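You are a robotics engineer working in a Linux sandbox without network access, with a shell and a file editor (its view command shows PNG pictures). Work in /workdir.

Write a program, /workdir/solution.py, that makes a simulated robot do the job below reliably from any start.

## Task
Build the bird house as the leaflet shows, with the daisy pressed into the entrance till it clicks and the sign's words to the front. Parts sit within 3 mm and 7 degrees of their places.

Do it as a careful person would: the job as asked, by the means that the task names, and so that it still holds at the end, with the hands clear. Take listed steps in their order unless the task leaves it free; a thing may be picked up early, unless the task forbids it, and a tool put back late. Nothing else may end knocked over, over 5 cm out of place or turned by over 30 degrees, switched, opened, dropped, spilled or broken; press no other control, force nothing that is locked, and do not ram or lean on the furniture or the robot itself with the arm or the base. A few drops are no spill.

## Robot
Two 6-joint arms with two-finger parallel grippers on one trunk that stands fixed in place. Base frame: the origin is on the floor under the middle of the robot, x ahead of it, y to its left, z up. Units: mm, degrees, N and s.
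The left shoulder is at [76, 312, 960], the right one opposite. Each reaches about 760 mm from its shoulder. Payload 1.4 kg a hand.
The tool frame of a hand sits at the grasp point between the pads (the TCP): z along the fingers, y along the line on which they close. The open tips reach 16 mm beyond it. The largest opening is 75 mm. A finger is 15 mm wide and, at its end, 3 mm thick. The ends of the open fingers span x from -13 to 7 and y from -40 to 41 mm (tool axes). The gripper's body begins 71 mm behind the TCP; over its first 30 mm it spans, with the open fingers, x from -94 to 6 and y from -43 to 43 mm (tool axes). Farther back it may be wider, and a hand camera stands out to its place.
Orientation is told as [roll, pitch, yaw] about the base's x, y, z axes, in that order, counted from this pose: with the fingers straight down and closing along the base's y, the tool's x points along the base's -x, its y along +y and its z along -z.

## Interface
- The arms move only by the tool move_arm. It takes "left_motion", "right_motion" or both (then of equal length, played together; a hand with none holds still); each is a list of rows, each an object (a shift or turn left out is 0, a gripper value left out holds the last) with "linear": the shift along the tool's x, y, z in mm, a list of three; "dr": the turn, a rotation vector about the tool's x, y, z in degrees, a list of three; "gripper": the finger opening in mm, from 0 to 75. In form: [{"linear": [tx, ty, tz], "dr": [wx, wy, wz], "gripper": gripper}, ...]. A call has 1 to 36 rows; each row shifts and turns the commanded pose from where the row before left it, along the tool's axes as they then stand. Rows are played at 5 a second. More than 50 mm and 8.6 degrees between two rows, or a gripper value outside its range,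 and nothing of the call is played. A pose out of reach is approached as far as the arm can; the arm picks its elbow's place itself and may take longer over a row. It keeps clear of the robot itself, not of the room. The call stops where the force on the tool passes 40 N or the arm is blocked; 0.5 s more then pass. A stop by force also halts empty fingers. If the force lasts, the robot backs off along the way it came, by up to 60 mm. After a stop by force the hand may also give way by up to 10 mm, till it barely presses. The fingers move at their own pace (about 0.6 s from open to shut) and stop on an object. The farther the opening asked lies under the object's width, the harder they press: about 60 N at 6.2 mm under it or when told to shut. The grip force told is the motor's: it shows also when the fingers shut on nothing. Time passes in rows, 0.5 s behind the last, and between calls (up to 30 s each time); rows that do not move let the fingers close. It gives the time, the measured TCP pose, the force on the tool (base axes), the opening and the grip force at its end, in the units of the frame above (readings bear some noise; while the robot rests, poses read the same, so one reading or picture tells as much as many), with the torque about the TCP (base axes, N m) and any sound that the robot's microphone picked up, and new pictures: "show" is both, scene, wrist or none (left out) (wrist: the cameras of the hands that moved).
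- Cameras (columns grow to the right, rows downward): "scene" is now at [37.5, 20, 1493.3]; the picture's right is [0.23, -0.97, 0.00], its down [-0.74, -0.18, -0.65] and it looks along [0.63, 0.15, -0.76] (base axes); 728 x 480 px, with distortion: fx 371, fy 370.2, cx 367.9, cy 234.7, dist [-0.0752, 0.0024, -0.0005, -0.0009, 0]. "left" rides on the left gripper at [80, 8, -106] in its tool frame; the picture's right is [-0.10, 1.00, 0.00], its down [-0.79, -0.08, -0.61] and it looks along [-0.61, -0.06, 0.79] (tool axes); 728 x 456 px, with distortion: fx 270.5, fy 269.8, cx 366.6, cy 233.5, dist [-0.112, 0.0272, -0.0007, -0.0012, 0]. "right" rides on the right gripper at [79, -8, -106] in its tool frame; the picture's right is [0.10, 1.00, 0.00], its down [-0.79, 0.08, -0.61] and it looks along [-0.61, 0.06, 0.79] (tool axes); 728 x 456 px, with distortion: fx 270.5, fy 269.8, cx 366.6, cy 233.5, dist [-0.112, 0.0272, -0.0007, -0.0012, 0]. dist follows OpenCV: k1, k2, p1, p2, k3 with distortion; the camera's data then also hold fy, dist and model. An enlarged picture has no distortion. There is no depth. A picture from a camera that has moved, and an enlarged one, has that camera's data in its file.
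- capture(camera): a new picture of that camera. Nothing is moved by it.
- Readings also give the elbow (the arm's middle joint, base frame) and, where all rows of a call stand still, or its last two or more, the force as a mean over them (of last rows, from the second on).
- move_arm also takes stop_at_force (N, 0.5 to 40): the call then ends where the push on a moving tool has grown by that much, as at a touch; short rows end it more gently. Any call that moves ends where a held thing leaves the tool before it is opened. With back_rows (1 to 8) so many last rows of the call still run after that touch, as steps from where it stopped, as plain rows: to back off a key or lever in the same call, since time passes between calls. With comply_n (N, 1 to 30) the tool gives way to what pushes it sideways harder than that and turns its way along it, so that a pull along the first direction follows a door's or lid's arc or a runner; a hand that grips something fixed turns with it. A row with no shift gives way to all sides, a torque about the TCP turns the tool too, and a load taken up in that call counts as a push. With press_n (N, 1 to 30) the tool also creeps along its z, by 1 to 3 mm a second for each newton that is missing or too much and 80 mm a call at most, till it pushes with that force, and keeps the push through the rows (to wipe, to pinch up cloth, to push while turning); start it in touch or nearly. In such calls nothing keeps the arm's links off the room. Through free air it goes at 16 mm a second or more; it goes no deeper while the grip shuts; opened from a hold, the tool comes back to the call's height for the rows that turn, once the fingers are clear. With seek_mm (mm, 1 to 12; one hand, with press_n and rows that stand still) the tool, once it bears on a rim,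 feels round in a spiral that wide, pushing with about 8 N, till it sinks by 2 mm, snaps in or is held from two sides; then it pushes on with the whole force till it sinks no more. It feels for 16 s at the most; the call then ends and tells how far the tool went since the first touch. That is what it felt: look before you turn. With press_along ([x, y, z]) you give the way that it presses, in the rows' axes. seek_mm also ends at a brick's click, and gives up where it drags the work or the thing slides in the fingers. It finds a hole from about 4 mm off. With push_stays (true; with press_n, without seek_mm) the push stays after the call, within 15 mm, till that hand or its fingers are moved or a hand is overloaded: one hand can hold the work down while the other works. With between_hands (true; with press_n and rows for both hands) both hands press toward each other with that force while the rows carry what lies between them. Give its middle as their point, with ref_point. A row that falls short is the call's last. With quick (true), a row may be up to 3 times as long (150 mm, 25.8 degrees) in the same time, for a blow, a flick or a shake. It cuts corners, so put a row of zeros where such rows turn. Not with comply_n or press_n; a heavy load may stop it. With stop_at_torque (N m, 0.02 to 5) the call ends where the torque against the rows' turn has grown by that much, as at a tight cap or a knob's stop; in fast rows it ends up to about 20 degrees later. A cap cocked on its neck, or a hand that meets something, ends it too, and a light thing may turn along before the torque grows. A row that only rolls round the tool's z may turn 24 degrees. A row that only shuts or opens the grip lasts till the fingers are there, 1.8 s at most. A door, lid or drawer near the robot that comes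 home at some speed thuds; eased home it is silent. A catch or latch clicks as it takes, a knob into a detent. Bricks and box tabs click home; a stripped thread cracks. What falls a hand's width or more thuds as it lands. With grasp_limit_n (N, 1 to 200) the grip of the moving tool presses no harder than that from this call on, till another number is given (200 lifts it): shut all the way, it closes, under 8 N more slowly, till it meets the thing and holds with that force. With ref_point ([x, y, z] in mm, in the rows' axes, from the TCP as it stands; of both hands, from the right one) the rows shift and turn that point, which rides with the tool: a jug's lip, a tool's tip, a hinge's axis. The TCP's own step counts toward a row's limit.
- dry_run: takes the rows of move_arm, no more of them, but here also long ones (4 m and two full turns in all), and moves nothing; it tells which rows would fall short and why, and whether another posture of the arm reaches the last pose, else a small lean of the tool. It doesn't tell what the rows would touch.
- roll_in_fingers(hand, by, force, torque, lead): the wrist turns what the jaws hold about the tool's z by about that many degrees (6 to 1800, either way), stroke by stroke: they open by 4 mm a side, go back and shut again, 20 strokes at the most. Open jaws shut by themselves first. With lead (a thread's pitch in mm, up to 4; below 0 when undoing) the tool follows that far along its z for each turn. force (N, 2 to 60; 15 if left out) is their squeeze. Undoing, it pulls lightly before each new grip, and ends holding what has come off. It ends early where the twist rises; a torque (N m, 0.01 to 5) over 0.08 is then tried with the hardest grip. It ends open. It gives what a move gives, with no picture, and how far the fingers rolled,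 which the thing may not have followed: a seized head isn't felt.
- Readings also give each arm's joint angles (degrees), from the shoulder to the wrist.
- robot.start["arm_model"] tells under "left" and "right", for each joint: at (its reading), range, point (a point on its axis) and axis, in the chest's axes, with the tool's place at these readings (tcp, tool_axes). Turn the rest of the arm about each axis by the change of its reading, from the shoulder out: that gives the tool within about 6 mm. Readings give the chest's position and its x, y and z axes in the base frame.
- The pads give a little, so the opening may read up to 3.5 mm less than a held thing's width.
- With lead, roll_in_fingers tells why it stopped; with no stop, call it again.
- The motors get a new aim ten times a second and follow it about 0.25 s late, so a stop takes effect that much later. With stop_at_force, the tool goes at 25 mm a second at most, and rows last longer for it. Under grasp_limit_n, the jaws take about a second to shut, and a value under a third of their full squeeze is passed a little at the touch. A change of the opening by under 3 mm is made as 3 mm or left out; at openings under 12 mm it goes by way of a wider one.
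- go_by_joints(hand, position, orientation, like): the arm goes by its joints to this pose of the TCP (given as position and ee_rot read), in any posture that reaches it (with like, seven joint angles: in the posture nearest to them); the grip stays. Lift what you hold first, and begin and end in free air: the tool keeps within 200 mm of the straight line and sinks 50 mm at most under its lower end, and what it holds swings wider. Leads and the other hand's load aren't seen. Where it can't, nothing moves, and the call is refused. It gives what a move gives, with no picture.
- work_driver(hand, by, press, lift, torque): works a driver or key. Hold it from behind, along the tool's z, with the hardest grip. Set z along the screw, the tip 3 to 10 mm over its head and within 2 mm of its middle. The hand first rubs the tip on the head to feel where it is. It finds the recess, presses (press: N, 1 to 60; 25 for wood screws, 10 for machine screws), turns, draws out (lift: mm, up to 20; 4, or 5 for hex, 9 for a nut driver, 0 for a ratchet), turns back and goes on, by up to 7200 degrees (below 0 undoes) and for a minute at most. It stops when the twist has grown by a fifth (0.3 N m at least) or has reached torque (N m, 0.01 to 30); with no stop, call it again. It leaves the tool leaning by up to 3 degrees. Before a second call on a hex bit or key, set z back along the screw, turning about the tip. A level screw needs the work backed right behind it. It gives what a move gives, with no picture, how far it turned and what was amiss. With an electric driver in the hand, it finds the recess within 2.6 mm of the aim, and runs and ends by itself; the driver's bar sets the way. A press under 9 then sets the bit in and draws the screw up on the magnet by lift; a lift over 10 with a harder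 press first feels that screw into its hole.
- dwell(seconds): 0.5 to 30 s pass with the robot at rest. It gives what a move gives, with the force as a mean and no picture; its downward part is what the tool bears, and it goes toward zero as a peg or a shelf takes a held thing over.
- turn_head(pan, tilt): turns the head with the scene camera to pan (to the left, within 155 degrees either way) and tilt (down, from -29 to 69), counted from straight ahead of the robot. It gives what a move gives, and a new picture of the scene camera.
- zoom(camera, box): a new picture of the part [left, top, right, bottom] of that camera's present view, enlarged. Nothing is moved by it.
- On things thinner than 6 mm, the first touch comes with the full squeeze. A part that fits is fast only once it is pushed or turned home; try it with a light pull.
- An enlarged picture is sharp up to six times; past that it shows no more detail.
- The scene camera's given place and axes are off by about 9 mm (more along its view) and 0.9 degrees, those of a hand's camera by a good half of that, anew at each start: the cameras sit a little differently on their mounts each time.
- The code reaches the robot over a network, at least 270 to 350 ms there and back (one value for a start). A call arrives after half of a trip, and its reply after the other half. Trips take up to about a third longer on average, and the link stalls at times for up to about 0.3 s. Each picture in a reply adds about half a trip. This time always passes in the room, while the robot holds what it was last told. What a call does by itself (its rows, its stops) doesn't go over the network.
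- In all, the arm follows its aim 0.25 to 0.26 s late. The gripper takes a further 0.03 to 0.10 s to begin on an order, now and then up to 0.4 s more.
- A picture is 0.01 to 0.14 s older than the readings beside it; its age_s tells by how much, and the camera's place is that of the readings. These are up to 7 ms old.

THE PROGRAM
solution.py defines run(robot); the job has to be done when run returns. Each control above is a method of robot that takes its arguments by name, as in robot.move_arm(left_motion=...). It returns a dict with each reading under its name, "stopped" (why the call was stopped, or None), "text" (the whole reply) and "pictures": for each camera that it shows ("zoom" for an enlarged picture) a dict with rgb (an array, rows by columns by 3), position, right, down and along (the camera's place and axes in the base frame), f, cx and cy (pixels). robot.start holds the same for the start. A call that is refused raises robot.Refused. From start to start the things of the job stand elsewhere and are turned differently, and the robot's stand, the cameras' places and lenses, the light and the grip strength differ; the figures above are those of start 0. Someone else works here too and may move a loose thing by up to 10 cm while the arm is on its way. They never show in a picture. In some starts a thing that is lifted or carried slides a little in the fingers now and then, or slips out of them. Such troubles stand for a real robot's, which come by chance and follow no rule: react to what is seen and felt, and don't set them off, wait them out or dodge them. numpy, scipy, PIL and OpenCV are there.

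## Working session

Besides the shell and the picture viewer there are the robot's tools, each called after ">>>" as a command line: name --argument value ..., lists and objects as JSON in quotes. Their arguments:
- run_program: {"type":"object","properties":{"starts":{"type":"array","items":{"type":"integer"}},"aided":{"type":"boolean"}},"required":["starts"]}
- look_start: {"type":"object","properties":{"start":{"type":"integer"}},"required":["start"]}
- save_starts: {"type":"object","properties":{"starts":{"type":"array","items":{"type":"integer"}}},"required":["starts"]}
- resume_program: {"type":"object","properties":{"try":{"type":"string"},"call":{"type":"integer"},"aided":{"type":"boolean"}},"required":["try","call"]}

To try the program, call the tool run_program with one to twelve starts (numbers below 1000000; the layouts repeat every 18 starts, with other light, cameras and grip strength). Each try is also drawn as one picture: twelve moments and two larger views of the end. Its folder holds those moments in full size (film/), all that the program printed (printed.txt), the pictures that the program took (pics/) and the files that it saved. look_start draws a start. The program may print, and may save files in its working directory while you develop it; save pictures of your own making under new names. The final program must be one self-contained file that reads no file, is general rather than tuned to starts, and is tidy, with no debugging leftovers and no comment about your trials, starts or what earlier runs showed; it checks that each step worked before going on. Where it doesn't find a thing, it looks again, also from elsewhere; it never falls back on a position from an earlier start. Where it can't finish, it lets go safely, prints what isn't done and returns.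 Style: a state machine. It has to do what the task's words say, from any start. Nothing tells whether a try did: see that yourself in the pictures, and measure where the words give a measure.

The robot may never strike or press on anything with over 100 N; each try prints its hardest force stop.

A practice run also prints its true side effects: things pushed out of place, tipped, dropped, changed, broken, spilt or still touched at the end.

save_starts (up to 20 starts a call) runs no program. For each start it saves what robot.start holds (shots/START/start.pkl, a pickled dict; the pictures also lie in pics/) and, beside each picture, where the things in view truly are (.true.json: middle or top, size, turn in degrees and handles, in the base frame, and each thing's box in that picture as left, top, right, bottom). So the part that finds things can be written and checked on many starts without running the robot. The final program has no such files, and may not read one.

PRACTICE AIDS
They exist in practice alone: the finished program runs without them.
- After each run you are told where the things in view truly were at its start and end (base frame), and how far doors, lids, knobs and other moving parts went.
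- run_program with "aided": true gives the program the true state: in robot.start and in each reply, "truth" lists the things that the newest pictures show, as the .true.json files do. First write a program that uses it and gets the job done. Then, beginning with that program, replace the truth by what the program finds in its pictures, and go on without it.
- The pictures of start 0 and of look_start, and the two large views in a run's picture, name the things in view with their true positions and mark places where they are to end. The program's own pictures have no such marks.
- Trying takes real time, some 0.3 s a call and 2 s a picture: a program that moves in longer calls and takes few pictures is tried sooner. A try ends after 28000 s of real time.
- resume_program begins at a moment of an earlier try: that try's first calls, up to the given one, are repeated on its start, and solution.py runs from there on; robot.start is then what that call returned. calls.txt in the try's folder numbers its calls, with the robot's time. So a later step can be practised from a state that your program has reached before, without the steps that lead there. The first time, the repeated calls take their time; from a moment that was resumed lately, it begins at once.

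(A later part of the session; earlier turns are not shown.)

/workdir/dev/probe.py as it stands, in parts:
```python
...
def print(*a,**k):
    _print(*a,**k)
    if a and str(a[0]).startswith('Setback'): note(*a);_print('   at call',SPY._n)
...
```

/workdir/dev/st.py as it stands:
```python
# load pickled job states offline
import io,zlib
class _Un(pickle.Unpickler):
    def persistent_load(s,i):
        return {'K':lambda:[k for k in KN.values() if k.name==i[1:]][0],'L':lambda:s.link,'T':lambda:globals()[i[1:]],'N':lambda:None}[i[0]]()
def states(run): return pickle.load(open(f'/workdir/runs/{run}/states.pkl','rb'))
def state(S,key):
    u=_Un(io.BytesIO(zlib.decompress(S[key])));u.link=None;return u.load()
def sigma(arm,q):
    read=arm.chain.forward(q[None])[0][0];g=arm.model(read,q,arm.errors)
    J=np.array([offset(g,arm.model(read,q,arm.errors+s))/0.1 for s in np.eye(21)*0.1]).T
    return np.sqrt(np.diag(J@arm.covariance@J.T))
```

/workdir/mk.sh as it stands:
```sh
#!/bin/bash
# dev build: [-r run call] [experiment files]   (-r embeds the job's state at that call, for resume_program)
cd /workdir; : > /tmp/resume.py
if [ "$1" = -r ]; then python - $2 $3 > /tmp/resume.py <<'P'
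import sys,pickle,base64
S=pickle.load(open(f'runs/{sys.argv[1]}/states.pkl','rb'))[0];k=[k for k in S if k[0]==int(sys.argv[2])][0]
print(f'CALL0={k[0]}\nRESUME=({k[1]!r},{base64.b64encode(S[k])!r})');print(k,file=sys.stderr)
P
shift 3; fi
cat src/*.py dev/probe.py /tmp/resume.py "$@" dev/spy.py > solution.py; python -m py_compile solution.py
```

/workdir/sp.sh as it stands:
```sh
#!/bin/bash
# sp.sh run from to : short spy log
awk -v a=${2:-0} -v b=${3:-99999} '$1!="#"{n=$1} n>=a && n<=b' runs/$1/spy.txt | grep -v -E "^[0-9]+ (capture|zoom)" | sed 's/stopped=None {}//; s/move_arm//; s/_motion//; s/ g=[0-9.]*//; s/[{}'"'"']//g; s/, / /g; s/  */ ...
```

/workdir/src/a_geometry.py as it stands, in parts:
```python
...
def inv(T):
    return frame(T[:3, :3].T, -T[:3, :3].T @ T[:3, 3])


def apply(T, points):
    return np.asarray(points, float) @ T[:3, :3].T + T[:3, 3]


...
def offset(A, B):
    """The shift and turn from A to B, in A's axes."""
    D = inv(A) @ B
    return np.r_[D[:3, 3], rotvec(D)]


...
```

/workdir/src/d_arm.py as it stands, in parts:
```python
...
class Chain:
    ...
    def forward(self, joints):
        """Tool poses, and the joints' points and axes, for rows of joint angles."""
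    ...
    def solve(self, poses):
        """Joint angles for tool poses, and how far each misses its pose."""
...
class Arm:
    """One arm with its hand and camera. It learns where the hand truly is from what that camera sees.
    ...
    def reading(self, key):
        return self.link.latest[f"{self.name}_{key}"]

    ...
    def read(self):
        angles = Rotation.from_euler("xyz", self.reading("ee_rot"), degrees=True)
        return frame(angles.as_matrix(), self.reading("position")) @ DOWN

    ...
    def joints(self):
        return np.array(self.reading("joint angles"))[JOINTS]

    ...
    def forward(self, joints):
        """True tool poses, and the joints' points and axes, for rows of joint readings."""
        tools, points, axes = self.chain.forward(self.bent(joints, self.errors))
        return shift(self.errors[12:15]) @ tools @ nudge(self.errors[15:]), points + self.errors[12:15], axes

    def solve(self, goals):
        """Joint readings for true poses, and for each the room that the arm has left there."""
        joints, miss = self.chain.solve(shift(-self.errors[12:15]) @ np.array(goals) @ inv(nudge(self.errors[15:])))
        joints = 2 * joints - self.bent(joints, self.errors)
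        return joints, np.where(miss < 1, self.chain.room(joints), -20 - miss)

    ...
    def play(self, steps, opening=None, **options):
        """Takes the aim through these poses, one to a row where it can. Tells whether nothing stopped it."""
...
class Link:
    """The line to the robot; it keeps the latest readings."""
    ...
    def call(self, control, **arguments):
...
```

```bash
cd /workdir && for r in 029_start11 029_start12; do echo == $r; grep -v "^ *at call" runs/$r/printed.txt | head -40; grep -n "TEXT" runs/$r/spy.txt | cut -c1-700 | head -6; done; ./sp.sh 029_start12 660 680 220
```

```text
== 029_start11
Setback: the right arm was stopped on its way.
Setback: the right arm was stopped on its way.
Setback: the right arm was stopped on its way.
Setback: the right arm was stopped on its way.
Setback: the post has slid in the fingers.
Setback: the post has slid in the fingers.
Not done: post, post, post, side wall, side wall, plain gable, entrance gable, daisy, sign, fence, fence, roof, bird
cpu 35.155581961 calls 234 t 467.1
143:120 move_arm {'right_motion': 36} t=232.5 p=[513.6, -86.9, 913.0] r=[-8.5, -35.3, 118.5] f=[-9.2, -1.0, -4.0] gap=28.3 g=0.0 stopped=None {} TEXT right hand out of reach, approached as far as the arm can: row 4 (row 4: joint 4 at its end (1 is at the shoulder); short by 13.0 mm and 2.0 degrees)
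147:121 move_arm {'right_motion': 33} t=234.4 p=[514.6, -184.6, 928.2] r=[0.7, -30.4, 94.2] f=[0.4, 1.0, -1.3] gap=28.3 g=0.1 stopped=None {} TEXT right hand out of reach, approached as far as the arm can: row 5 (row 5: joint 4 at its end (1 is at the shoulder); short by 24.0 mm and 5.0 degrees)
151:122 move_arm {'right_motion': 29} t=236.8 p=[481.4, -312.5, 957.1] r=[7.6, -21.2, 61.6] f=[-6.0, 0.8, -3.8] gap=28.3 g=0.1 stopped=None {} TEXT right hand out of reach, approached as far as the arm can: row 7 (row 7: joint 4 at its end (1 is at the shoulder); short by 22.0 mm and 5.0 degrees)
155:123 move_arm {'right_motion': 23} t=240.8 p=[309.1, -497.3, 1017.3] r=[4.8, -4.9, -9.0] f=[0.9, -0.9, -0.6] gap=28.3 g=0.1 stopped=None {} TEXT right hand out of reach, approached as far as the arm can: row 15 (row 15: joint 4 at its end (1 is at the shoulder); short by 16.0 mm and 5.0 degrees)
== 029_start12
Setback: the left arm was stopped on its way.
Setback: the left arm was stopped on its way.
Setback: the left arm was stopped on its way.
Setback: the roof has slid in the fingers.
The bird house is built.
cpu 192.782362209 calls 831 t 1632.8
901:672 move_arm {'left_motion': 36} t=1292.3 p=[519.2, 23.9, 944.9] r=[4.8, -25.9, -86.4] f=[0.8, -1.2, -1.5] gap=12.2 g=1.1 stopped=None {} TEXT left hand out of reach, approached as far as the arm can: row 1 (row 1: joint 4 at its end (1 is at the shoulder); short by 12.0 mm and 2.0 degrees)
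905:673 move_arm {'left_motion': 36} t=1294.1 p=[529.0, 114.2, 955.1] r=[1.7, -20.8, -72.2] f=[5.2, -1.7, -1.6] gap=11.9 g=0.0 stopped=None {} TEXT left hand out of reach, approached as far as the arm can: row 4 (row 4: joint 4 at its end (1 is at the shoulder); short by 12.0 mm and 2.0 degrees)
909:674 move_arm {'left_motion': 34} t=1296.7 p=[506.4, 278.8, 988.3] r=[-0.7, -14.0, -43.4] f=[-5.8, 0.7, -4.2] gap=11.9 g=0.1 stopped=None {} TEXT left hand out of reach, approached as far as the arm can: row 8 (row 8: joint 4 at its end (1 is at the shoulder); short by 11.0 mm and 2.0 degrees)
660 left: 1 t=1276.7 p=[468.5 18.6 906.0] r=[-0.3 -25.0 -85.0] f=[3.5 -1.1 2.0] gap=2.9 
661 left: 4 stop_at_force: 20 t=1278.4 p=[475.2 18.1 905.6] r=[-1.9 -23.9 -85.7] f=[-7.4 3.1 0.0] gap=2.9 
663 left: 5 t=1280.9 p=[482.3 13.9 906.5] r=[-3.3 -23.4 -87.1] f=[-6.3 1.8 -0.4] gap=2.9 
665 left: 6 t=1283.5 p=[481.7 16.5 906.7] r=[-3.5 -23.7 -86.0] f=[2.8 -1.7 2.1] gap=2.9 
666 left: 1 t=1284.6 p=[481.3 18.1 906.3] r=[-3.5 -23.9 -85.5] f=[3.6 -2.7 2.4] gap=2.9 
667 left: 1 t=1285.6 p=[482.0 19.0 905.6] r=[-3.7 -23.9 -85.3] f=[-5.1 1.6 -0.2] gap=2.9 
668 left: 1 t=1286.6 p=[481.8 19.1 906.4] r=[-3.5 -23.7 -85.4] f=[7.4 -3.8 4.6] gap=2.9 
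669 left: 1 t=1287.6 p=[481.9 19.6 906.0] r=[-3.6 -23.7 -85.3] f=[2.6 -2.4 1.8] gap=2.9 
670 left: 1 t=1288.8 p=[480.0 24.9 898.3] r=[-4.3 -21.9 -84.8] f=[1.2 -0.7 -1.5] gap=11.9 
671 left: 7 t=1291.3 p=[517.1 15.5 936.9] r=[4.8 -25.8 -87.9] f=[2.3 -2.4 -3.0] gap=12.2 
# survey fence None
672 left: 36 t=1292.3 p=[519.2 23.9 944.9] r=[4.8 -25.9 -86.4] f=[0.8 -1.2 -1.5] gap=12.2 TEXT left hand out of reach approached as far as the arm can: row 1 (row 1: joint 4 at its end (1 is at the shoulder); short by 12
# Setback: the left arm was stopped on its way.
# recover fence None
# survey fence None
673 left: 36 t=1294.1 p=[529.0 114.2 955.1] r=[1.7 -20.8 -72.2] f=[5.2 -1.7 -1.6] gap=11.9 TEXT left hand out of reach approached as far as the arm can: row 4 (row 4: joint 4 at its end (1 is at the shoulder); short by 1
# Setback: the left arm was stopped on its way.
# recover fence None
# survey fence None
674 left: 34 t=1296.7 p=[506.4 278.8 988.3] r=[-0.7 -14.0 -43.4] f=[-5.8 0.7 -4.2] gap=11.9 TEXT left hand out of reach approached as far as the arm can: row 8 (row 8: joint 4 at its end (1 is at the shoulder); short by 
# Setback: the left arm was stopped on its way.
# recover fence None
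# survey fence None
675 left: 27 t=1303.0 p=[180.4 524.5 1042.1] r=[3.5 -2.9 54.8] f=[0.4 1.3 1.5] gap=11.9 
676 turn_head pan: 0 tilt: 52 t=1304.3 p=[195.9 -525.1 1019.9] r=[0.1 -5.1 -54.8] f=[0.5 -1.0 0.0] gap=14.2 
# choose fence None
# pick fence 10 R64/-20
679 right: 36 t=1316.0 p=[253.0 -173.4 844.9] r=[1.5 17.8 1.7] f=[3.2 -0.2 -1.2] gap=75.1 
680 right: 1 t=1317.0 p=[245.5 -165.9 839.7] r=[1.0 18.1 3.2] f=[-0.3 -0.8 0.0] gap=75.1 
```

```bash
cd /workdir && cat dev/dv.py | head -40; cat > dev/t40.py <<'E'
exec(open('/workdir/dev/dv.py').read());exec(open('/workdir/dev/probe.py').read().split('_locate=')[0]);exec(open('/workdir/dev/st.py').read())
for run,a,b in [('029_start11',108,126),('029_start12',655,676)]:
    S,PL=states(run)
    j=state(S,list(S)[5])
    for p in PL:
        if a<=p[0]<=b:
            h=[h for h in j.hands if h.name==p[1]][0]
            print(p[0],p[1],'q',p[4].round(1),'aim q',h.chain.solve(p[2])[0][0].round(1),'read q',h.chain.solve(p[3])[0][0].round(1))
E
python dev/t40.py
```

```text
import sys,glob,json,pickle,time
for f in sorted(glob.glob('/workdir/src/*.py')):
    exec(compile(open(f).read(),f,'exec'))
np.set_printoptions(precision=2,suppress=True,linewidth=170)
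def load(p):
    p=p[:-4] if p.endswith('.png') else p
    d=json.load(open(p+'.json'));d['rgb']=cv2.imread(p+'.png')[...,::-1].copy();return View(d)
def draw(view,things,cover=(),s=1,im=None,color=(0,0,255)):
    if im is None: im=cv2.resize(view.rgb[...,::-1],None,fx=s,fy=s,interpolation=cv2.INTER_CUBIC)
    for sh,T in things:
        o=Outline(view,sh,T,cover)
        for p in o.pixels:
            q=(p+.5)*s-.5
            cv2.circle(im,(int(q[0]*16),int(q[1]*16)),10,color,-1,cv2.LINE_AA,4)
    return im
def sheet(ims,cols=2,name='v',size=None):
    size=size or ims[0].shape[1::-1]
    ims=[cv2.resize(i,size,interpolation=cv2.INTER_AREA) for i in ims]
    ims+=[np.zeros_like(ims[0])]*(-len(ims)%cols)
    cv2.imwrite(f'/workdir/dev/{name}.png',np.vstack([np.hstack(ims[i:i+cols]) for i in range(0,len(ims),cols)]))
def start(i): return pickle.load(open(f'/workdir/shots/{i}/start.pkl','rb'))
def truth(i):
    out={}
    for cam in ('scene','left','right'):
        for th in json.load(open(f'/workdir/shots/{i}/pics/000_{cam}.true.json'))['things']:
            if th['centre'] not in [t['centre'] for t in out.get(th['name'],[])]: out.setdefault(th['name'],[]).append(th)
    return out
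def asview(d):
    v=View.__new__(View);v.__dict__.update(d);return v
108 right q [ 37.6  55.3  58.4  26.6 110.5  28.6] aim q [ 37.5  54.9  58.3  26.6 110.6  28.5] read q [ 37.6  55.4  58.3  26.7 110.4  28.6]
109 right q [ 37.5  55.3  58.3  26.6 110.5  28.6] aim q [ 37.5  54.9  58.3  26.6 110.6  28.5] read q [ 37.5  55.3  58.4  26.5 110.5  28.5]
111 right q [  27.5   55.3   54.8   73.5   49.2 -103.1] aim q [  27.6   55.4   55.    73.7   49.4 -103.9] read q [  27.6   55.3   54.8   73.5   49.2 -103.1]
113 right q [  27.8   58.1   49.4   78.5   50.4 -108.1] aim q [  27.9   59.3   47.9   80.9   50.3 -110.2] read q [  27.8   58.2   49.3   78.5   50.4 -108.1]
115 right q [  27.5   56.4   53.2   74.2   49.8 -104.6] aim q [  27.5   56.2   52.8   75.2   48.9 -104.5] read q [  27.5   56.3   53.3   74.1   49.8 -104.6]
116 right q [  27.3   56.3   53.    74.7   49.4 -105. ] aim q [  27.4   56.1   53.    75.4   48.6 -104.5] read q [  27.3   56.4   53.    74.8   49.4 -105.1]
117 right q [  27.4   56.3   53.5   74.    49.4 -104.6] aim q [  27.5   55.9   53.5   75.    48.6 -104.2] read q [  27.4   56.3   53.5   74.    49.4 -104.5]
118 right q [  27.4   56.3   53.6   74.6   49.4 -104.7] aim q [  27.5   55.9   53.5   75.    48.6 -104.2] read q [  27.4   56.3   53.6   74.6   49.4 -104.7]
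119 right q [  26.3   56.8   41.9   77.5   49.2 -106. ] aim q [  26.    57.4   41.3   87.9   48.8 -106.4] read q [  26.3   56.7   42.1   77.4   49.3 -106. ]
120 right q [ 18.   52.3  45.8  78.9  53.9 -96.8] aim q [ 18.   52.3  45.7  79.1  53.9 -96.8] read q [ 18.   52.3  45.7  79.1  53.9 -96.8]
121 right q [  8.6  46.7  51.1  80.5  59.6 -85.3] aim q [  8.6  46.6  51.1  80.5  59.6 -85.3] read q [  8.6  46.6  51.1  80.5  59.6 -85.3]
122 right q [ -5.2  37.9  58.6  82.4  67.6 -68. ] aim q [ -5.2  37.8  58.7  82.3  67.6 -68. ] read q [ -5.2  37.8  58.7  82.3  67.6 -68. ]
123 right q [-38.   17.7  74.9  85.4  83.5 -29.1] aim q [-38.   17.7  75.   85.4  83.4 -29.1] read q [-38.   17.7  75.   85.4  83.4 -29.1]
124 right q [-59.    3.3  90.3  83.3  90.4  -4.2] aim q [-58.7   3.4  91.3  80.3  89.7  -3.6] read q [-59.    3.3  90.4  83.2  90.4  -4.3]
657 left q [ 31.   43.6  57.1  63.7  69.9 -51.7] aim q [ 31.   43.9  57.3  63.7  69.9 -51.5] read q [ 31.   43.6  57.1  63.7  70.  -51.7]
658 left q [ 31.4  44.5  59.4  60.6  69.8 -51.3] aim q [ 31.6  44.8  59.4  60.7  69.9 -50.9] read q [ 31.4  44.4  59.5  60.6  69.9 -51.3]
659 left q [ 31.6  44.4  59.7  60.3  69.8 -51.1] aim q [ 31.7  45.   59.3  60.8  69.9 -50.6] read q [ 31.6  44.4  59.8  60.2  69.8 -51. ]
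660 left q [ 31.7  44.8  59.   60.8  70.  -50.7] aim q [ 31.7  45.   59.3  60.8  69.9 -50.6] read q [ 31.7  44.8  59.1  60.7  70.  -50.7]
661 left q [ 31.3  49.9  49.9  67.4  69.6 -52.5] aim q [ 31.2  50.6  49.5  66.1  69.5 -53.8] read q [ 31.3  49.8  50.1  67.3  69.6 -52.5]
663 left q [ 31.1  56.6  37.1  75.4  68.9 -54.6] aim q [ 31.1  58.2  35.3  73.7  69.  -57. ] read q [ 31.1  56.7  37.   75.5  68.8 -54.6]
665 left q [ 30.8  55.4  39.4  74.2  68.6 -53.9] aim q [ 30.7  55.3  40.5  73.9  69.1 -53.3] read q [ 30.8  55.3  39.7  74.   68.6 -53.8]
666 left q [ 30.6  54.5  41.2  73.1  68.5 -53.5] aim q [ 30.4  54.7  42.   73.3  69.4 -53.1] read q [ 30.6  54.3  41.7  72.7  68.5 -53.5]
667 left q [ 30.5  54.6  41.3  73.   68.4 -53.5] aim q [ 30.3  55.   41.6  73.7  69.7 -53.3] read q [ 30.5  54.6  41.3  73.   68.4 -53.5]
668 left q [ 30.5  54.6  41.1  73.2  68.7 -53.4] aim q [ 30.4  55.1  41.5  73.9  70.1 -53.4] read q [ 30.6  54.5  41.3  73.   68.7 -53.5]
669 left q [ 30.5  54.5  41.3  73.   68.6 -53.5] aim q [ 30.3  55.3  41.4  74.1  70.3 -53.6] read q [ 30.5  54.5  41.3  73.   68.6 -53.5]
670 left q [ 30.4  55.3  41.3  73.8  69.8 -53.5] aim q [ 30.3  55.3  41.4  74.1  70.3 -53.6] read q [ 30.4  55.1  41.7  73.6  69.8 -53.5]
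671 left q [ 29.8  58.8  26.8  75.9  71.1 -53.9] aim q [ 29.6  63.1  17.1  92.2  71.3 -54.3] read q [ 29.7  58.7  27.   75.8  71.1 -53.9]
672 left q [ 28.9  58.2  26.1  77.   71.2 -53.3] aim q [ 28.9  58.1  26.2  76.9  71.2 -53.3] read q [ 28.9  58.1  26.2  76.9  71.2 -53.3]
673 left q [ 20.4  53.2  32.1  80.1  74.9 -49.6] aim q [ 20.4  53.1  32.3  80.   74.9 -49.6] read q [ 20.4  53.1  32.3  80.   74.9 -49.6]
674 left q [  2.7  42.1  43.8  83.8  80.4 -39.9] aim q [  2.7  41.9  44.1  83.7  80.4 -39.9] read q [  2.7  41.9  44.1  83.7  80.4 -39.9]
675 left q [-58.9   4.4  85.4  87.1  93.3  -4.1] aim q [-58.6   3.5  91.3  80.3  89.7  -3.6] read q [-59.    4.4  85.5  87.   93.3  -4.2]
```

```bash
cd /workdir && cat > dev/t40.py <<'E'
exec(open('/workdir/dev/dv.py').read());exec(open('/workdir/dev/probe.py').read().split('_locate=')[0]);exec(open('/workdir/dev/st.py').read())
for run,a,b in [('029_start11',117,126),('029_start12',669,676)]:
    S,PL=states(run)
    j=state(S,list(S)[5])
    for p in PL:
        if a<=p[0]<=b:
            h=[h for h in j.hands if h.name==p[1]][0]
            print(p[0],p[1],'q',p[4].round(1),'lag',offset(p[3],p[2]).round(1),'f',p[5],'tq',p[6])
# largest wrist pitch ever read, with joints 5 and 6
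import glob
rows=[]
for r in sorted(glob.glob('/workdir/runs/02[5-9]*')):
    try: S,PL=states(r.split('/')[-1])
    except Exception: continue
    j=state(S,list(S)[0])
    for p in PL:
        h=[h for h in j.hands if h.name==p[1]][0]
        qa=h.chain.solve(p[2])[0][0]
        if qa[3]>76 and p[4][0]>-50: rows.append((r[-12:],p[0],p[1][0],p[4].round(1),qa.round(1)))
for r in rows[:80]: print(*r)
E
python dev/t40.py; ./sp.sh 029_start11 108 120 220
```

```text
117 right q [  27.4   56.3   53.5   74.    49.4 -104.6] lag [-5.6  2.4 -0.9 -0.3 -0.9  0.6] f [ 1.9  0.7 -0.1] tq [-0.02 -0.06  0.05]
118 right q [  27.4   56.3   53.6   74.6   49.4 -104.7] lag [-5.4 -0.2 -1.2  0.2 -0.8  0.3] f [ 0.4 -0.5 -0.5] tq [-0.05 -0.05  0.01]
119 right q [  26.3   56.8   41.9   77.5   49.2 -106. ] lag [-9.7 37.7 -0.6 -7.2 -2.6  6.6] f [-12.8  -3.5  -3.9] tq [ 0.31 -0.82 -0.06]
120 right q [ 18.   52.3  45.8  78.9  53.9 -96.8] lag [0. 0. 0. 0. 0. 0.] f [-9.2 -1.  -4. ] tq [ 0.25 -0.73  0.03]
121 right q [  8.6  46.7  51.1  80.5  59.6 -85.3] lag [0. 0. 0. 0. 0. 0.] f [ 0.4  1.  -1.3] tq [ 0.12 -0.55  0.06]
122 right q [ -5.2  37.9  58.6  82.4  67.6 -68. ] lag [0. 0. 0. 0. 0. 0.] f [-6.   0.8 -3.8] tq [-0.03 -0.49  0.06]
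123 right q [-38.   17.7  74.9  85.4  83.5 -29.1] lag [0. 0. 0. 0. 0. 0.] f [ 0.9 -0.9 -0.6] tq [-0.13 -0.17  0.03]
124 right q [-59.    3.3  90.3  83.3  90.4  -4.2] lag [-9.7  3.4  5.8 -0.6 -2.   0.3] f [ 1.3 -1.4  1.9] tq [0.05 0.03 0.02]
669 left q [ 30.5  54.5  41.3  73.   68.6 -53.5] lag [10.5 -0.3  4.   0.4  2.3 -0.7] f [ 2.6 -2.4  1.8] tq [-0.11  0.03  0.02]
670 left q [ 30.4  55.3  41.3  73.8  69.8 -53.5] lag [ 2.5  0.9 -0.9 -0.1  0.6 -0.1] f [ 1.2 -0.7 -1.5] tq [-0.05  0.    0.01]
671 left q [ 29.8  58.8  26.8  75.9  71.1 -53.9] lag [ 23.1 -35.5 -13.2   8.1   6.2  -3.3] f [ 2.3 -2.4 -3. ] tq [-0.42 -0.78  0.02]
672 left q [ 28.9  58.2  26.1  77.   71.2 -53.3] lag [0. 0. 0. 0. 0. 0.] f [ 0.8 -1.2 -1.5] tq [-0.48 -0.84  0.  ]
673 left q [ 20.4  53.2  32.1  80.1  74.9 -49.6] lag [0. 0. 0. 0. 0. 0.] f [ 5.2 -1.7 -1.6] tq [-0.18 -0.54 -0.03]
674 left q [  2.7  42.1  43.8  83.8  80.4 -39.9] lag [0. 0. 0. 0. 0. 0.] f [-5.8  0.7 -4.2] tq [-0.01 -0.41 -0.03]
675 left q [-58.9   4.4  85.4  87.1  93.3  -4.1] lag [ -7.7 -13.   21.8   3.5  -2.1  -0.3] f [0.4 1.3 1.5] tq [ 0.01 -0.03 -0.04]
108 right: 1 t=203.5 p=[564.8 39.8 859.0] r=[5.5 -43.5 -0.6] f=[-4.1 -3.5 -1.6] gap=33.6 
109 right: 1 t=204.8 p=[565.5 39.4 859.8] r=[5.5 -43.7 -0.7] f=[0.3 1.2 -0.3] gap=19.2 
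110 right: 36 stop_at_force: 20 t=213.4 p=[463.8 37.1 866.1] r=[-2.9 -46.2 66.8] f=[-0.9 -1.5 -0.7] gap=19.2 
111 right: 26 stop_at_force: 20 t=219.6 p=[453.2 -8.9 854.5] r=[-6.5 -40.5 131.7] f=[-3.1 -1.4 0.5] gap=19.2 
113 right: 5 t=222.1 p=[455.4 -8.3 853.9] r=[-7.3 -39.4 136.4] f=[-6.0 -2.0 -0.4] gap=19.2 
115 right: 5 t=224.6 p=[457.2 -8.9 851.9] r=[-7.4 -39.8 133.4] f=[2.7 1.0 0.2] gap=19.2 
116 right: 1 t=225.7 p=[457.1 -9.7 853.6] r=[-7.5 -40.2 133.6] f=[-1.3 -0.7 -0.1] gap=19.2 
117 right: 1 t=226.7 p=[457.0 -8.9 851.8] r=[-7.4 -40.2 133.2] f=[1.9 0.7 -0.1] gap=19.2 
118 right: 1 t=228.0 p=[454.7 -10.3 851.4] r=[-6.7 -40.4 132.9] f=[0.4 -0.5 -0.5] gap=28.3 
119 right: 8 t=230.7 p=[491.9 -1.5 900.8] r=[-17.9 -37.4 139.8] f=[-12.8 -3.5 -3.9] gap=28.3 
# survey post None
120 right: 36 t=232.5 p=[513.6 -86.9 913.0] r=[-8.5 -35.3 118.5] f=[-9.2 -1.0 -4.0] gap=28.3 TEXT right hand out of reach approached as far as the arm can: row 4 (row 4: joint 4 at its end (1 is at the shoulder); short b
# Setback: the right arm was stopped on its way.
# recover post None
# survey post NoneTraceback (most recent call last):
  File "/workdir/dev/t40.py", line 15, in <module>
    j=state(S,list(S)[0])
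              ~~~~~~~^^^
IndexError: list index out of range
```

```bash
cd /workdir && cat > dev/t40.py <<'E'
exec(open('/workdir/dev/dv.py').read());exec(open('/workdir/dev/probe.py').read().split('_locate=')[0]);exec(open('/workdir/dev/st.py').read())
for run,a,b in [('029_start11',117,126),('029_start12',669,676)]:
    S,PL=states(run)
    j=state(S,list(S)[5])
    for p in PL:
        if a<=p[0]<=b:
            h=[h for h in j.hands if h.name==p[1]][0]
            tools,points,axes=h.chain.forward(p[4][None])
            # forearm in the tool's frame
            A,B=apply(inv(tools[0]),points[0,2:4])
            print(p[0],p[1],'q',p[4].round(1),'elbow',A.round(0),'wrist',B.round(0),'joint tq',(np.cross(axes[0],(tools[0,:3,3]-points[0])/1000)@p[5]+axes[0]@p[6]).round(2),'err',h.errors[:12].round(1)[[3,9]])
print(h.chain.points,h.chain.axes,h.chain.tool)
import glob
rows=[]
for r in sorted(glob.glob('/workdir/runs/02[5-9]*')):
    try: S,PL=states(r.split('/')[-1]);j=state(S,list(S)[0])
    except Exception: continue
    for p in PL:
        h=[h for h in j.hands if h.name==p[1]][0]
        qa=h.chain.solve(p[2])[0][0]
        if qa[3]>77 and p[4][0]>-50: rows.append((r[-12:],p[0],p[1][0],p[4].round(0),(qa[3]-p[4][3]).round(1)))
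print(len(rows))
for r in rows[::max(1,len(rows)//50)]: print(*r)
E
python dev/t40.py
```

```text
117 right q [  27.4   56.3   53.5   74.    49.4 -104.6] elbow [-160.  230. -230.] wrist [ -91.  -12. -222.] joint tq [-0.23 -0.22 -0.53 -0.5   0.09 -0.15] err [ 4.8 -0.4]
118 right q [  27.4   56.3   53.6   74.6   49.4 -104.7] elbow [-159.  230. -228.] wrist [ -91.  -12. -222.] joint tq [-0.3   0.2   0.07 -0.05  0.2  -0.02] err [ 4.8 -0.4]
119 right q [  26.3   56.8   41.9   77.5   49.2 -106. ] elbow [-156.  230. -218.] wrist [ -90.  -13. -222.] joint tq [ 2.26  1.85  2.87  2.18 -0.07  0.03] err [ 4.8 -0.4]
120 right q [ 18.   52.3  45.8  78.9  53.9 -96.8] elbow [-110.  246. -217.] wrist [ -87.   -5. -226.] joint tq [ 1.54  1.57  2.19  1.41 -0.1  -0.07] err [ 4.8 -0.4]
121 right q [  8.6  46.7  51.1  80.5  59.6 -85.3] elbow [ -51.  253. -214.] wrist [ -81.    3. -230.] joint tq [ 0.47  0.   -0.35 -0.69 -0.13 -0.36] err [ 4.8 -0.4]
122 right q [ -5.2  37.9  58.6  82.4  67.6 -68. ] elbow [  33.  239. -210.] wrist [ -70.   11. -235.] joint tq [ 0.32  1.05  1.7   0.94  0.04 -0.01] err [ 4.8 -0.4]
123 right q [-38.   17.7  74.9  85.4  83.5 -29.1] elbow [ 172.  124. -200.] wrist [ -48.    7. -240.] joint tq [-0.02  0.04 -0.33 -0.54  0.02 -0.09] err [ 4.8 -0.4]
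124 right q [-59.    3.3  90.3  83.3  90.4  -4.2] elbow [ 206.   18. -209.] wrist [ -44.   -0. -240.] joint tq [ 0.13 -0.26 -0.72 -0.34 -0.06 -0.01] err [ 4.8 -0.4]
669 left q [ 30.5  54.5  41.3  73.   68.6 -53.5] elbow [  80. -222. -248.] wrist [ -66.  -16. -235.] joint tq [ 0.26 -1.09 -1.23 -0.91 -0.26 -0.08] err [ 3.2 -0.2]
670 left q [ 30.4  55.3  41.3  73.8  69.8 -53.5] elbow [  82. -220. -246.] wrist [ -65.  -15. -236.] joint tq [-0.05  0.61  0.08 -0.34  0.   -0.05] err [ 3.2 -0.2]
671 left q [ 29.8  58.8  26.8  75.9  71.1 -53.9] elbow [  85. -218. -238.] wrist [ -63.  -14. -236.] joint tq [ 0.42  0.59 -0.52 -1.49 -0.05 -0.36] err [ 3.2 -0.2]
672 left q [ 28.9  58.2  26.1  77.   71.2 -53.3] elbow [  89. -216. -233.] wrist [ -63.  -14. -236.] joint tq [ 0.33 -0.21 -0.73 -1.19 -0.09 -0.33] err [ 3.2 -0.2]
673 left q [ 20.4  53.2  32.1  80.1  74.9 -49.6] elbow [ 108. -201. -221.] wrist [ -59.  -12. -238.] joint tq [-0.14  0.18 -1.02 -1.84  0.08 -0.37] err [ 3.2 -0.2]
674 left q [  2.7  42.1  43.8  83.8  80.4 -39.9] elbow [ 144. -166. -207.] wrist [ -52.   -9. -239.] joint tq [-0.16  1.22  1.62  1.06  0.08  0.05] err [ 3.2 -0.2]
675 left q [-58.9   4.4  85.4  87.1  93.3  -4.1] elbow [ 203.  -16. -193.] wrist [ -44.    4. -240.] joint tq [-0.03 -0.27 -0.58 -0.3   0.05 -0.06] err [ 3.2 -0.2]
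[[  60.1  300.   919.2]
 [  78.2  291.5  960.1]
 [ 101.8  280.4 1222.8]
 [ 329.   173.5 1247.1]
 [ 365.2  156.5 1173.4]
 [ 329.6  173.1 1137.9]] [[ 0.    0.   -1.  ]
 [ 0.43  0.9   0.  ]
 [ 0.43  0.9   0.  ]
 [ 0.43  0.9   0.  ]
 [ 0.9  -0.43  0.01]
 [-0.01  0.01  1.  ]] [[  -1.     -0.      0.01  286.3 ]
 [  -0.      1.     -0.01  172.4 ]
 [  -0.01   -0.01   -1.   1006.6 ]
 [   0.      0.      0.      1.  ]]
78
s/025_start1 331 l [ 24.  45.  33.  79.  64. -60.] 4.1
s/025_start1 334 l [ 25.  46.  30.  78.  64. -59.] 12.4
s/025_start1 335 l [ 25.  44.  38.  80.  64. -59.] 2.6
s/025_start1 338 l [ 25.  45.  34.  80.  64. -59.] 7.5
s/025_start1 339 l [ 25.  43.  41.  80.  64. -59.] 0.6
s/025_start1 342 l [ 25.  46.  31.  78.  64. -59.] 7.3
s/025_start1 343 l [ 25.  44.  38.  80.  64. -59.] -0.7
s/025_start1 346 l [ 24.  46.  32.  78.  64. -59.] 7.0
s/025_start1 347 l [ 25.  43.  40.  78.  64. -59.] -0.0
s/025_start7 30 l [ 37.  46.  52.  78.  87. -40.] 0.2
s/025_start7 229 l [ -15.   45.   69.   84.   44. -113.] 0.7
s/025_start7 232 l [ -14.   47.   73.   79.   44. -113.] 0.2
s/025_start7 235 l [ -14.   47.   70.   83.   44. -114.] 0.1
s/025_start8 116 l [ 41.  52.  50.  80. 121.  98.] -0.4
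/028_start11 85 l [ 29.  45.  43.  82.  86. -17.] -1.1
/028_start11 87 l [ 28.  48.  35.  88.  86. -17.] -0.1
/028_start11 88 l [ 28.  49.  33.  89.  86. -17.] -0.3
/028_start11 89 l [ 28.  46.  36.  87.  86. -17.] -0.1
/028_start11 90 l [ 28.  46.  35.  88.  86. -17.] -0.1
/028_start11 91 l [ 28.  46.  36.  87.  86. -17.] -0.1
/028_start11 92 l [ 28.  46.  35.  88.  86. -17.] -0.0
/028_start11 93 l [ 28.  46.  36.  88.  86. -17.] -0.0
/028_start11 94 l [ 28.  46.  35.  89.  86. -17.] -0.2
/028_start11 95 l [ 28.  44.  37.  87.  86. -17.] -0.1
/028_start11 96 l [ 28.  45.  35.  88.  86. -17.] -0.2
/028_start11 97 l [ 28.  43.  38.  87.  86. -17.] 0.0
/028_start11 98 l [ 28.  43.  37.  88.  86. -17.] -0.1
/028_start11 99 l [ 28.  43.  38.  88.  86. -17.] -0.0
/028_start11 100 l [ 28.  42.  38.  87.  86. -17.] -0.2
/028_start11 101 l [ 28.  42.  37.  88.  86. -17.] -0.3
/028_start21 410 l [ 38.  31.  52.  84.  74. -49.] 0.8
/028_start21 413 l [ 38.  30.  60.  78.  73. -49.] 0.0
/028_start21 643 r [ 55.  62.  31.  79.  83. -36.] -0.2
/028_start21 725 r [ 54.  61.  33.  77.  84. -36.] -0.1
/028_start21 728 r [ 55.  66.  28.  80.  84. -36.] 1.2
/028_start21 729 r [ 55.  65.  31.  77.  84. -36.] 0.1
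/028_start21 738 r [ 55.  62.  30.  80.  84. -36.] 0.4
/028_start25 271 l [ 49.  54.  28.  80. 114.  42.] -1.3
/028_start25 274 l [ 49.  58.  17.  84. 114.  42.] -2.4
/028_start25 420 l [ 48.  37.  43.  80. 114.  41.] -0.7
s/028_start4 486 l [ 38.  53.  15.  88. 110.  39.] 0.4
s/028_start4 493 l [ 38.  49.  22.  84. 110.  40.] 0.2
/028_start44 116 l [ 37.  54.  44.  82. 111.  98.] 0.3
s/028_start6 357 l [ 39.  48.  23.  81. 110.  28.] -3.4
s/028_start6 496 r [ 51.  70.  18.  86.  82. -39.] 0.5
s/028_start6 499 r [ 51.  72.  18.  86.  82. -39.] -2.8
s/028_start6 500 r [ 51.  70.  25.  82.  82. -39.] -2.7
s/028_start6 503 r [ 52.  66.  30.  79.  82. -39.] -1.4
s/028_start6 512 r [ 52.  66.  29.  80.  82. -39.] -1.4
s/028_start6 516 r [ 52.  69.  23.  83.  82. -39.] -3.5
s/028_start6 666 r [ 43.  47.  33.  80. 109.  39.] -2.2
/029_start11 30 l [ 28.  49.  46.  82.  86. -38.] 0.4
/029_start11 34 l [ -5.  39.  56.  81.  79. -51.] 0.6
/029_start11 36 l [ 11.  37.  58.  81. 103.  54.] -0.4
/029_start11 50 r [ -7.  39.  56.  78.  79. -77.] 0.1
/029_start11 113 r [  28.   58.   49.   78.   50. -108.] 2.4
/029_start11 119 r [  26.   57.   42.   78.   49. -106.] 10.4
/029_start11 120 r [ 18.  52.  46.  79.  54. -97.] 0.2
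/029_start11 121 r [  9.  47.  51.  80.  60. -85.] 0.0
/029_start11 122 r [ -5.  38.  59.  82.  68. -68.] -0.1
/029_start11 123 r [-38.  18.  75.  85.  84. -29.] -0.0
/029_start12 327 l [ 42.  46.  33.  81. 101.  46.] 1.4
/029_start12 671 l [ 30.  59.  27.  76.  71. -54.] 16.3
/029_start12 673 l [ 20.  53.  32.  80.  75. -50.] -0.1
/029_start12 674 l [  3.  42.  44.  84.  80. -40.] -0.1
/029_start12 768 r [ 45.  46.  34.  78. 112.  43.] -0.6
/029_start12 771 r [ 45.  49.  30.  80. 111.  43.] -1.6
/029_start12 802 r [ 37.  48.  28.  82.  67. -47.] -1.4
/029_start21 463 l [ 35.  52.  17.  86. 105.  31.] -2.6
/029_start21 472 l [ 35.  49.  24.  82. 104.  32.] 1.3
/029_start21 487 l [ 35.  49.  24.  82. 104.  31.] 1.1
/029_start25 34 l [ -0.  36.  61.  83.  82. -82.] 0.2
/029_start25 36 l [ 16.  35.  63.  82. 102.  74.] 0.1
/029_start25 246 l [ -14.   43.   71.   80.   54. -110.] -0.2
s/029_start4 385 l [ 33.  34.  50.  81.  65. -52.] -0.9
s/029_start5 33 l [-20.  28.  74.  80.  82. -78.] 0.3
s/029_start5 35 l [ -2.  29.  73.  81. 101.  78.] -0.5
s/029_start5 334 l [ 30.  46.  30.  84. 106.  26.] -4.5
```

```bash
cd /workdir && cat > dev/ex40.py <<'E'
def run(robot):
    link=Link(robot);arm=Arm(link,'left')
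    def to(q,n=None,**k):
        q0=arm.q;q=np.array(q,float);n=n or int(np.abs(q-q0).max()/4)+1
        ok=arm.play(list(arm.chain.forward(np.linspace(q0,q,n+1)[1:])[0]),**k);arm.q=q
        return ok
    arm.q=arm.joints
    for q2,q3 in ((25,62),(45,30)):
      for q5,q6 in ((90,0),(71,-54),(71,0),(71,54),(50,0),(50,-100),(110,54),(110,-54),(90,-60)):
        to((15,q2,q3,68,q5,q6))
        out=[]
        for q4 in (78,86):
            ok=to((15,q2,q3,q4,q5,q6));out.append((ok,arm.joints.round(1).tolist(),arm.reading('ft_torque')))
        print(q2,q3,q5,q6,out)
        if (q5,q6)==(71,-54): link.call('turn_head',pan=15,tilt=38)
E
./mk.sh dev/ex40.py
```

```text
(no output)
```

>>> run_program --starts '[12]'

```text
start 12: the program ran to its end; ended at 139 s after 58 calls; force stops 0; side effects: none; picture: runs/030_start12/film.png
truly, at the start (base frame, mm): lawn plate middle [350.0, 42.0, 758.0], turned -82.0 degrees; corner post middle [223.0, 446.0, 812.0], turned -88.0 degrees; corner post middle [226.0, 376.0, 812.0], turned -88.0 degrees; corner post middle [228.0, 306.0, 812.0], turned -88.0 degrees; corner post middle [231.0, 236.0, 812.0], turned -88.0 degrees; side wall middle [315.0, 409.0, 806.0], turned -88.0 degrees; side wall middle [319.0, 279.0, 806.0], turned -88.0 degrees; plain gable middle [425.0, 413.0, 833.0], turned -88.0 degrees; entrance gable middle [429.0, 283.0, 833.0], turned -88.0 degrees; pitched roof middle [418.0, -203.0, 802.0], turned -89.0 degrees; picket fence middle [227.0, -168.0, 782.0], turned -89.0 degrees; picket fence middle [230.0, -268.0, 782.0], turned -89.0 degrees; garden sign middle [312.0, -346.0, 800.0], turned -89.0 degrees; wooden bird middle [468.0, -333.0, 778.0], turned -167.0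 degrees; daisy ring middle [260.0, -373.0, 768.0], turned -1.0 degrees; roof board middle [339.0, -250.0, 759.0], turned -89.0 degrees
truly, at the end (base frame, mm): lawn plate middle [350.0, 42.0, 758.0], turned -82.0 degrees; corner post middle [223.0, 446.0, 812.0], turned -88.0 degrees; corner post middle [226.0, 376.0, 812.0], turned -88.0 degrees; corner post middle [228.0, 306.0, 812.0], turned -88.0 degrees; corner post middle [231.0, 236.0, 812.0], turned -88.0 degrees; side wall middle [315.0, 409.0, 806.0], turned -88.0 degrees; side wall middle [319.0, 279.0, 806.0], turned -88.0 degrees; plain gable middle [425.0, 413.0, 833.0], turned -88.0 degrees; entrance gable middle [429.0, 283.0, 833.0], turned -88.0 degrees; pitched roof middle [418.0, -203.0, 802.0], turned -89.0 degrees; picket fence middle [227.0, -168.0, 782.0], turned -89.0 degrees; picket fence middle [230.0, -268.0, 782.0], turned -89.0 degrees; garden sign middle [312.0, -346.0, 800.0], turned -89.0 degrees; wooden bird middle [468.0, -333.0, 778.0], turned -167.0 degrees; daisy ring middle [260.0, -373.0, 768.0], turned -1.0 degrees; roof board middle [339.0, -250.0, 759.0], turned -89.0 degrees
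, -0.03]), (True, [14.9, 25.1, 61.7, 85.6, 71.1, -54.1], [0.02, -0.02, 0.01])]
25 62 71 0 [(True, [15.1, 25.0, 62.0, 77.9, 71.1, 0.0], [0.01, -0.05, -0.04]), (True, [14.9, 25.3, 61.1, 85.7, 71.0, 0.1], [0.0, -0.11, 0.03])]
25 62 71 54 [(True, [14.8, 24.9, 62.2, 78.0, 71.1, 54.0], [0.02, 0.01, 0.0]), (True, [14.8, 25.1, 61.9, 85.6, 71.1, 53.9], [0.01, -0.03, -0.04])]
25 62 50 0 [(True, [15.0, 24.7, 62.1, 78.0, 50.3, 0.3], [0.0, 0.06, -0.01]), (True, [15.0, 24.8, 62.2, 85.7, 50.1, 0.2], [0.06, -0.05, 0.01])]
25 62 50 -100 [(True, [15.2, 24.8, 62.2, 77.6, 50.2, -99.5], [-0.03, 0.0, -0.03]), (True, [15.1, 24.9, 62.1, 85.7, 50.1, -99.7], [0.03, -0.02, 0.02])]
25 62 110 54 [(True, [15.0, 25.2, 62.2, 78.1, 110.1, 54.2], [0.0, -0.02, -0.01]), (True, [14.9, 25.0, 61.7, 85.3, 110.0, 54.1], [-0.03, -0.08, 0.01])]
25 62 110 -54 [(True, [15.1, 25.3, 61.1, 78.4, 110.1, -53.8], [0.03, -0.03, 0.04]), (True, [15.2, 25.4, 61.1, 85.3, 110.2, -53.6], [-0.09, -0.16, 0.02])]
25 62 90 -60 [(True, [15.3, 25.0, 61.9, 78.2, 90.3, -59.6], [-0.05, -0.04, -0.04]), (True, [15.2, 24.8, 62.0, 85.5, 90.1, -59.7], [-0.02, -0.11, 0.02])]
45 30 90 0 [(True, [15.2, 45.6, 28.6, 78.8, 90.1, 0.2], [-0.03, -0.06, -0.07]), (True, [15.3, 45.1, 29.5, 80.4, 90.1, 0.1], [-0.13, -0.45, 0.04])]
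45 30 71 -54 [(True, [15.0, 45.6, 28.8, 78.5, 71.0, -53.8], [0.03, 0.04, 0.0]), (True, [15.1, 45.7, 27.8, 79.9, 71.2, -53.9], [-0.18, -0.64, 0.03])]
45 30 71 0 [(True, [15.2, 45.3, 29.1, 78.4, 71.1, 0.1], [-0.03, -0.06, 0.0]), (True, [15.2, 45.3, 29.1, 80.5, 71.1, 0.2], [-0.13, -0.49, -0.01])]
45 30 71 54 [(True, [15.3, 45.2, 28.8, 78.6, 71.3, 54.4], [-0.02, -0.06, -0.05]), (True, [15.1, 46.1, 28.1, 80.6, 71.1, 54.3], [-0.13, -0.5, 0.02])]
45 30 50 0 [(True, [15.1, 45.1, 29.6, 78.1, 50.2, 0.4], [0.0, 0.05, -0.05]), (True, [15.2, 45.1, 29.4, 80.8, 50.2, 0.3], [-0.07, -0.46, 0.02])]
45 30 50 -100 [(True, [15.2, 45.3, 29.0, 78.4, 50.2, -99.6], [0.05, 0.04, -0.01]), (True, [15.2, 43.3, 33.2, 81.8, 50.1, -99.4], [-0.05, -0.24, -0.02])]
45 30 110 54 [(True, [15.0, 44.3, 31.4, 77.6, 110.0, 54.2], [0.02, -0.06, 0.01]), (True, [15.2, 44.7, 30.3, 80.3, 110.1, 54.5], [-0.11, -0.53, -0.03])]
45 30 110 -54 [(True, [15.1, 46.1, 27.2, 78.6, 109.9, -53.8], [0.01, -0.15, 0.07]), (True, [15.3, 44.8, 30.6, 80.5, 110.1, -53.8], [-0.1, -0.35, -0.04])]
45 30 90 -60 [(True, [15.4, 45.6, 28.7, 78.5, 90.3, -59.4], [-0.06, 0.03, 0.01]), (True, [15.3, 44.5, 30.7, 80.7, 90.2, -59.6], [-0.14, -0.42, -0.06])]
cpu 1.200340596 calls 58 t 138.9
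```

```bash
cd /workdir && cat dev/show.py; cat dev/ins.py; cat dry.sh; cat dev/drylib.py; ls runs/029_start4/pics | head -5; du -sh runs; df -h . | tail -1
```

```text
# usage: show.py run call [call...] : pictures used in the fits logged at these calls, with fitted outlines
exec(open('/workdir/dev/dv.py').read())
SH={k.name:k.shape for k in (A_POST,A_WALL,A_GABLE,AN_ENTRANCE,A_DAISY,A_SIGN,A_FENCE,A_ROOF,A_BIRD)};SH.update(BASES)
def pic(run,n):
    fs=sorted(glob.glob(f'/workdir/runs/{run}/pics/*.png'),key=lambda p:int(p.split('/')[-1].split('_')[0]));fs=[f for f in fs if '/000_' not in f]
    ns=[int(l.split()[0]) for l in open(f'/workdir/runs/{run}/spy.txt') if l.split()[1] in ('capture','zoom','turn_head')]
    return load(fs[len(fs)-len(ns)+ns.index(n)])
def show(run,calls,overlay=True,s=1):
    L=pickle.load(open(f'/workdir/runs/{run}/log.pkl','rb'));ims=[]
    for c in calls:
        es=[e for e in L if any(n==c for n,_ in e[2])]
        v=pic(run,c)
        im=cv2.resize(v.rgb[...,::-1],None,fx=s,fy=s,interpolation=cv2.INTER_CUBIC)
        if es and overlay:
            v.pose=[p for n,p in es[0][2] if n==c][0]
            things=[(SH[e[1]],e[4]) for e in es if e[1] in SH]
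            for k,t in enumerate(things): draw(v,[t],[o for o in things if o[0] is not t[0]],s,im,[(0,0,255),(255,0,0),(0,255,255),(255,0,255)][k%4])
        cv2.putText(im,str(c),(5,20),0,.7,(255,255,255),2);ims.append(im)
    return ims
if __name__=='__main__':
    a=sys.argv[1:];raw='raw' in a;a=[x for x in a if x!='raw']
    ims=show(a[0],[int(x) for x in a[1:]],not raw);sheet(ims,2 if len(ims)>1 else 1,size=(728,456))
# per insertion: attempts, final height, seat
import sys,re
for run in sys.argv[1:]:
    print('==',run);n=0;cur=None
    for l in open(f'runs/{run}/spy.txt'):
        if not l.startswith('#'): n=int(l.split()[0]);continue
        t=l[1:].split()
        if t[0]=='insert':
            if cur: print(cur)
            cur=f'{n} '+' '.join(t[1:])+':'
        elif cur is None: continue
        elif t[0]=='mouth': cur+=' m'
        elif t[0]=='lead':
            v=[float(x) for x in re.findall(r'-?\d+\.\d*',l)];cur+=f'({v[1]:.1f},{v[2]:.1f},{v[3]:.1f})' if v[0]>-3 else f'>{v[3]:.1f}'
        elif t[0]=='rub':
            v=[float(x) for x in re.findall(r'-?\d+\.\d*',l)];cur+=f'R({v[1]:.1f},{v[2]:.1f},{v[3]:.1f})'
        elif t[0]=='felt': cur+=' F'+t[1].split(',')[2][:-1]+('s' if abs(float(t[1].split(',')[0][1:]))>.2 else '')
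        elif t[0]=='push_home': cur+=' H'+re.findall(r'-?\d+\.\d*',l)[2]
        elif t[0]=='seat': cur+=' S'+re.sub(r'np.|array|\s+',' ',l[8:]).replace('  ',' ')
        elif t[0]=='Setback:': cur+=' !!'+' '.join(t[1:])+f'@{n}'
    print(cur)
cd /workdir; export OMP_NUM_THREADS=1
a=();b=();n=0;for i in "$@"; do if ((n++%2)); then a+=($i); else b+=($i); fi; done
python dev/dry.py ${a[@]} > /tmp/a0 2>&1 & python dev/dry.py ${b[@]} > /tmp/a1 2>&1; wait; cat /tmp/a0 /tmp/a1
# kinematic dry run of the whole job: perfect arms, perfect vision
exec(open('/workdir/dev/off.py').read())
import types,traceback
class DryRobot:
    Refused=RuntimeError
    def __init__(s,i):
        s.start=start(i);s.state=dict(s.start);s.n=0;s.rows=0
        s.ch={h:Chain(s.start['arm_model'][h],np.array(s.start['chest position'])) for h in('left','right')}
        s.T={h:frame(Rotation.from_euler('xyz',s.start[h+'_ee_rot'],degrees=True).as_matrix(),s.start[h+'_position'])@DOWN for h in s.ch}
        s.width={'left':0,'right':0}
    def move_arm(s,**k):
        s.n+=1;s.state=dict(s.state,stopped=None,text='')
        for h in s.ch:
            rows=k.get(h+'_motion',[]);s.rows+=len(rows);assert len(rows)<=36
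            for r in rows:
                assert norm(r['linear'])<50 and norm(r['dr'])<8.6,r
                s.T[h]=s.T[h]@nudge(np.r_[r['linear'],r['dr']])
                if 'gripper' in r: s.state[h+'_finger_gap']=max(r['gripper'],s.width[h]-1)
            if rows:
                q,m=s.ch[h].solve(s.T[h]);assert m[0]<1 and s.ch[h].room(q)[0]>-1,('reach',m,q)
                s.state.update({h+'_position':s.T[h][:3,3].copy(),h+'_ee_rot':Rotation.from_matrix((s.T[h]@DOWN)[:3,:3]).as_euler('xyz',degrees=True),h+'_joint angles':np.insert(q[0],2,0)})
        return s.state
    def dwell(s,**k): return s.state
class SPY: _n=0
def locate(views,shape,g,*a,**k): return Sighting(np.reshape(g,(-1,4,4))[0],0.9,100)
def locate_widely(view,shape,g,*a): return Sighting(g.copy(),0.9,100)
Hand.view=lambda s,*a,**k:types.SimpleNamespace(pose=s.pose)
Hand.calibrate=lambda s:True
Scene.close_view=lambda s,*a,**k:None
Hand.push_home=Hand.press_home=lambda s,goal,*a:s.go(goal@inv(s.hold))
_g=Hand.grasp
def _grasp(s,part,grasp,way,*a,**k):
    s.link.robot.width[s.name]=grasp.width;OUT.append(f'{part.kind.name[:3]}:{s.name[0].upper()}{grasp.width:.0f}/{grasp.tilt}');return _g(s,part,grasp,way,*a,**k)
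Hand.grasp=_grasp
_s=Hand.shove
def _shove(s,*a):
    _s(s,*a);OUT[-1]+=f'(turn>{s.scene.bases["plate"][0,3]:.0f},{s.scene.bases["plate"][1,3]:.0f},{yaw_of(s.scene.bases["plate"]):.0f})'
Hand.shove=_shove
_t=Hand.travel
def _travel(s,*a,**k):
    try: return _t(s,*a,**k)
    except Trouble: OUT.append('NOWAY@'+traceback.extract_stack()[-2].name);raise
Hand.travel=_travel
def dry(i,edit=None):
    global OUT
    OUT=[];r=DryRobot(i);job=Job(r);sc=job.scene;P,BL,BR,parts=layout(i)
    if not any(k is A_BIRD for k,_ in parts): parts.append((A_BIRD,BR@shift(100,85,12)))
    if not any(k is A_ROOF for k,_ in parts): parts.append((A_ROOF,BR@shift(-45,80,66)))
    if not any(k is A_DAISY for k,_ in parts): parts.append((A_DAISY,BR@shift(-30,-30,9)))
    def survey():
        if not sc.bases:
            sc.bases.update(plate=P,left=BL,right=BR)
            for p in sc.parts: p.pose=parts.pop([k is p.kind for k,_ in parts].index(True))[1]
            if edit: edit(sc)
    sc.survey=survey;t=time.time()
    globals()['print']=lambda *a,**k:OUT.append(str(a[0])) if isinstance(a[0],str) and a[0].endswith('.') else None
    try: job.run(job.survey)
    except Exception: OUT.append(traceback.format_exc(limit=-3))
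    del globals()['print']
    print(i,f'{time.time()-t:.0f}s calls={r.n} rows={r.rows} built={sum(p.step is not None for p in sc.parts)}',' '.join(OUT),flush=True)

OUT=[]
def setup(i,upto):
    r=DryRobot(i);job=Job(r);sc=job.scene;P,BL,BR,parts=layout(i)
    if not any(k is A_BIRD for k,_ in parts): parts.append((A_BIRD,BR@shift(100,85,12)))
    if not any(k is A_ROOF for k,_ in parts): parts.append((A_ROOF,BR@shift(-45,80,66)))
    if not any(k is A_DAISY for k,_ in parts): parts.append((A_DAISY,BR@shift(-30,-30,9)))
    sc.bases.update(plate=standing(*P[:3,3],-90),left=BL,right=BR);sc.bases['plate']=sc.home()
    for n,p in enumerate(sc.parts):
        p.pose=parts.pop([k is p.kind for k,_ in parts].index(True))[1]
        if n<upto: p.step,p.seat=n,STEPS[n].slot
    sc.survey=lambda:None;job.unready=[]
    for h in job.hands: h.fly(h.parked)
    return job
def names(found):
    d={}
    for g,w in found.items(): d.setdefault((round(g.width),round(float(apply(g.hand,(0,0,0))[0]/4)) if g.width<10 else 0,round(yaw_of(g.hand@turn(Z*90))/90)%4),[]).append(g.tilt)
    return {k:sorted(v) for k,v in d.items()}
PATIENCE=9
000_left.json
000_left.png
000_right.json
000_right.png
000_scene.json
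3.9G	runs
/dev/vda        252G  5.5G   76G   7% /
```

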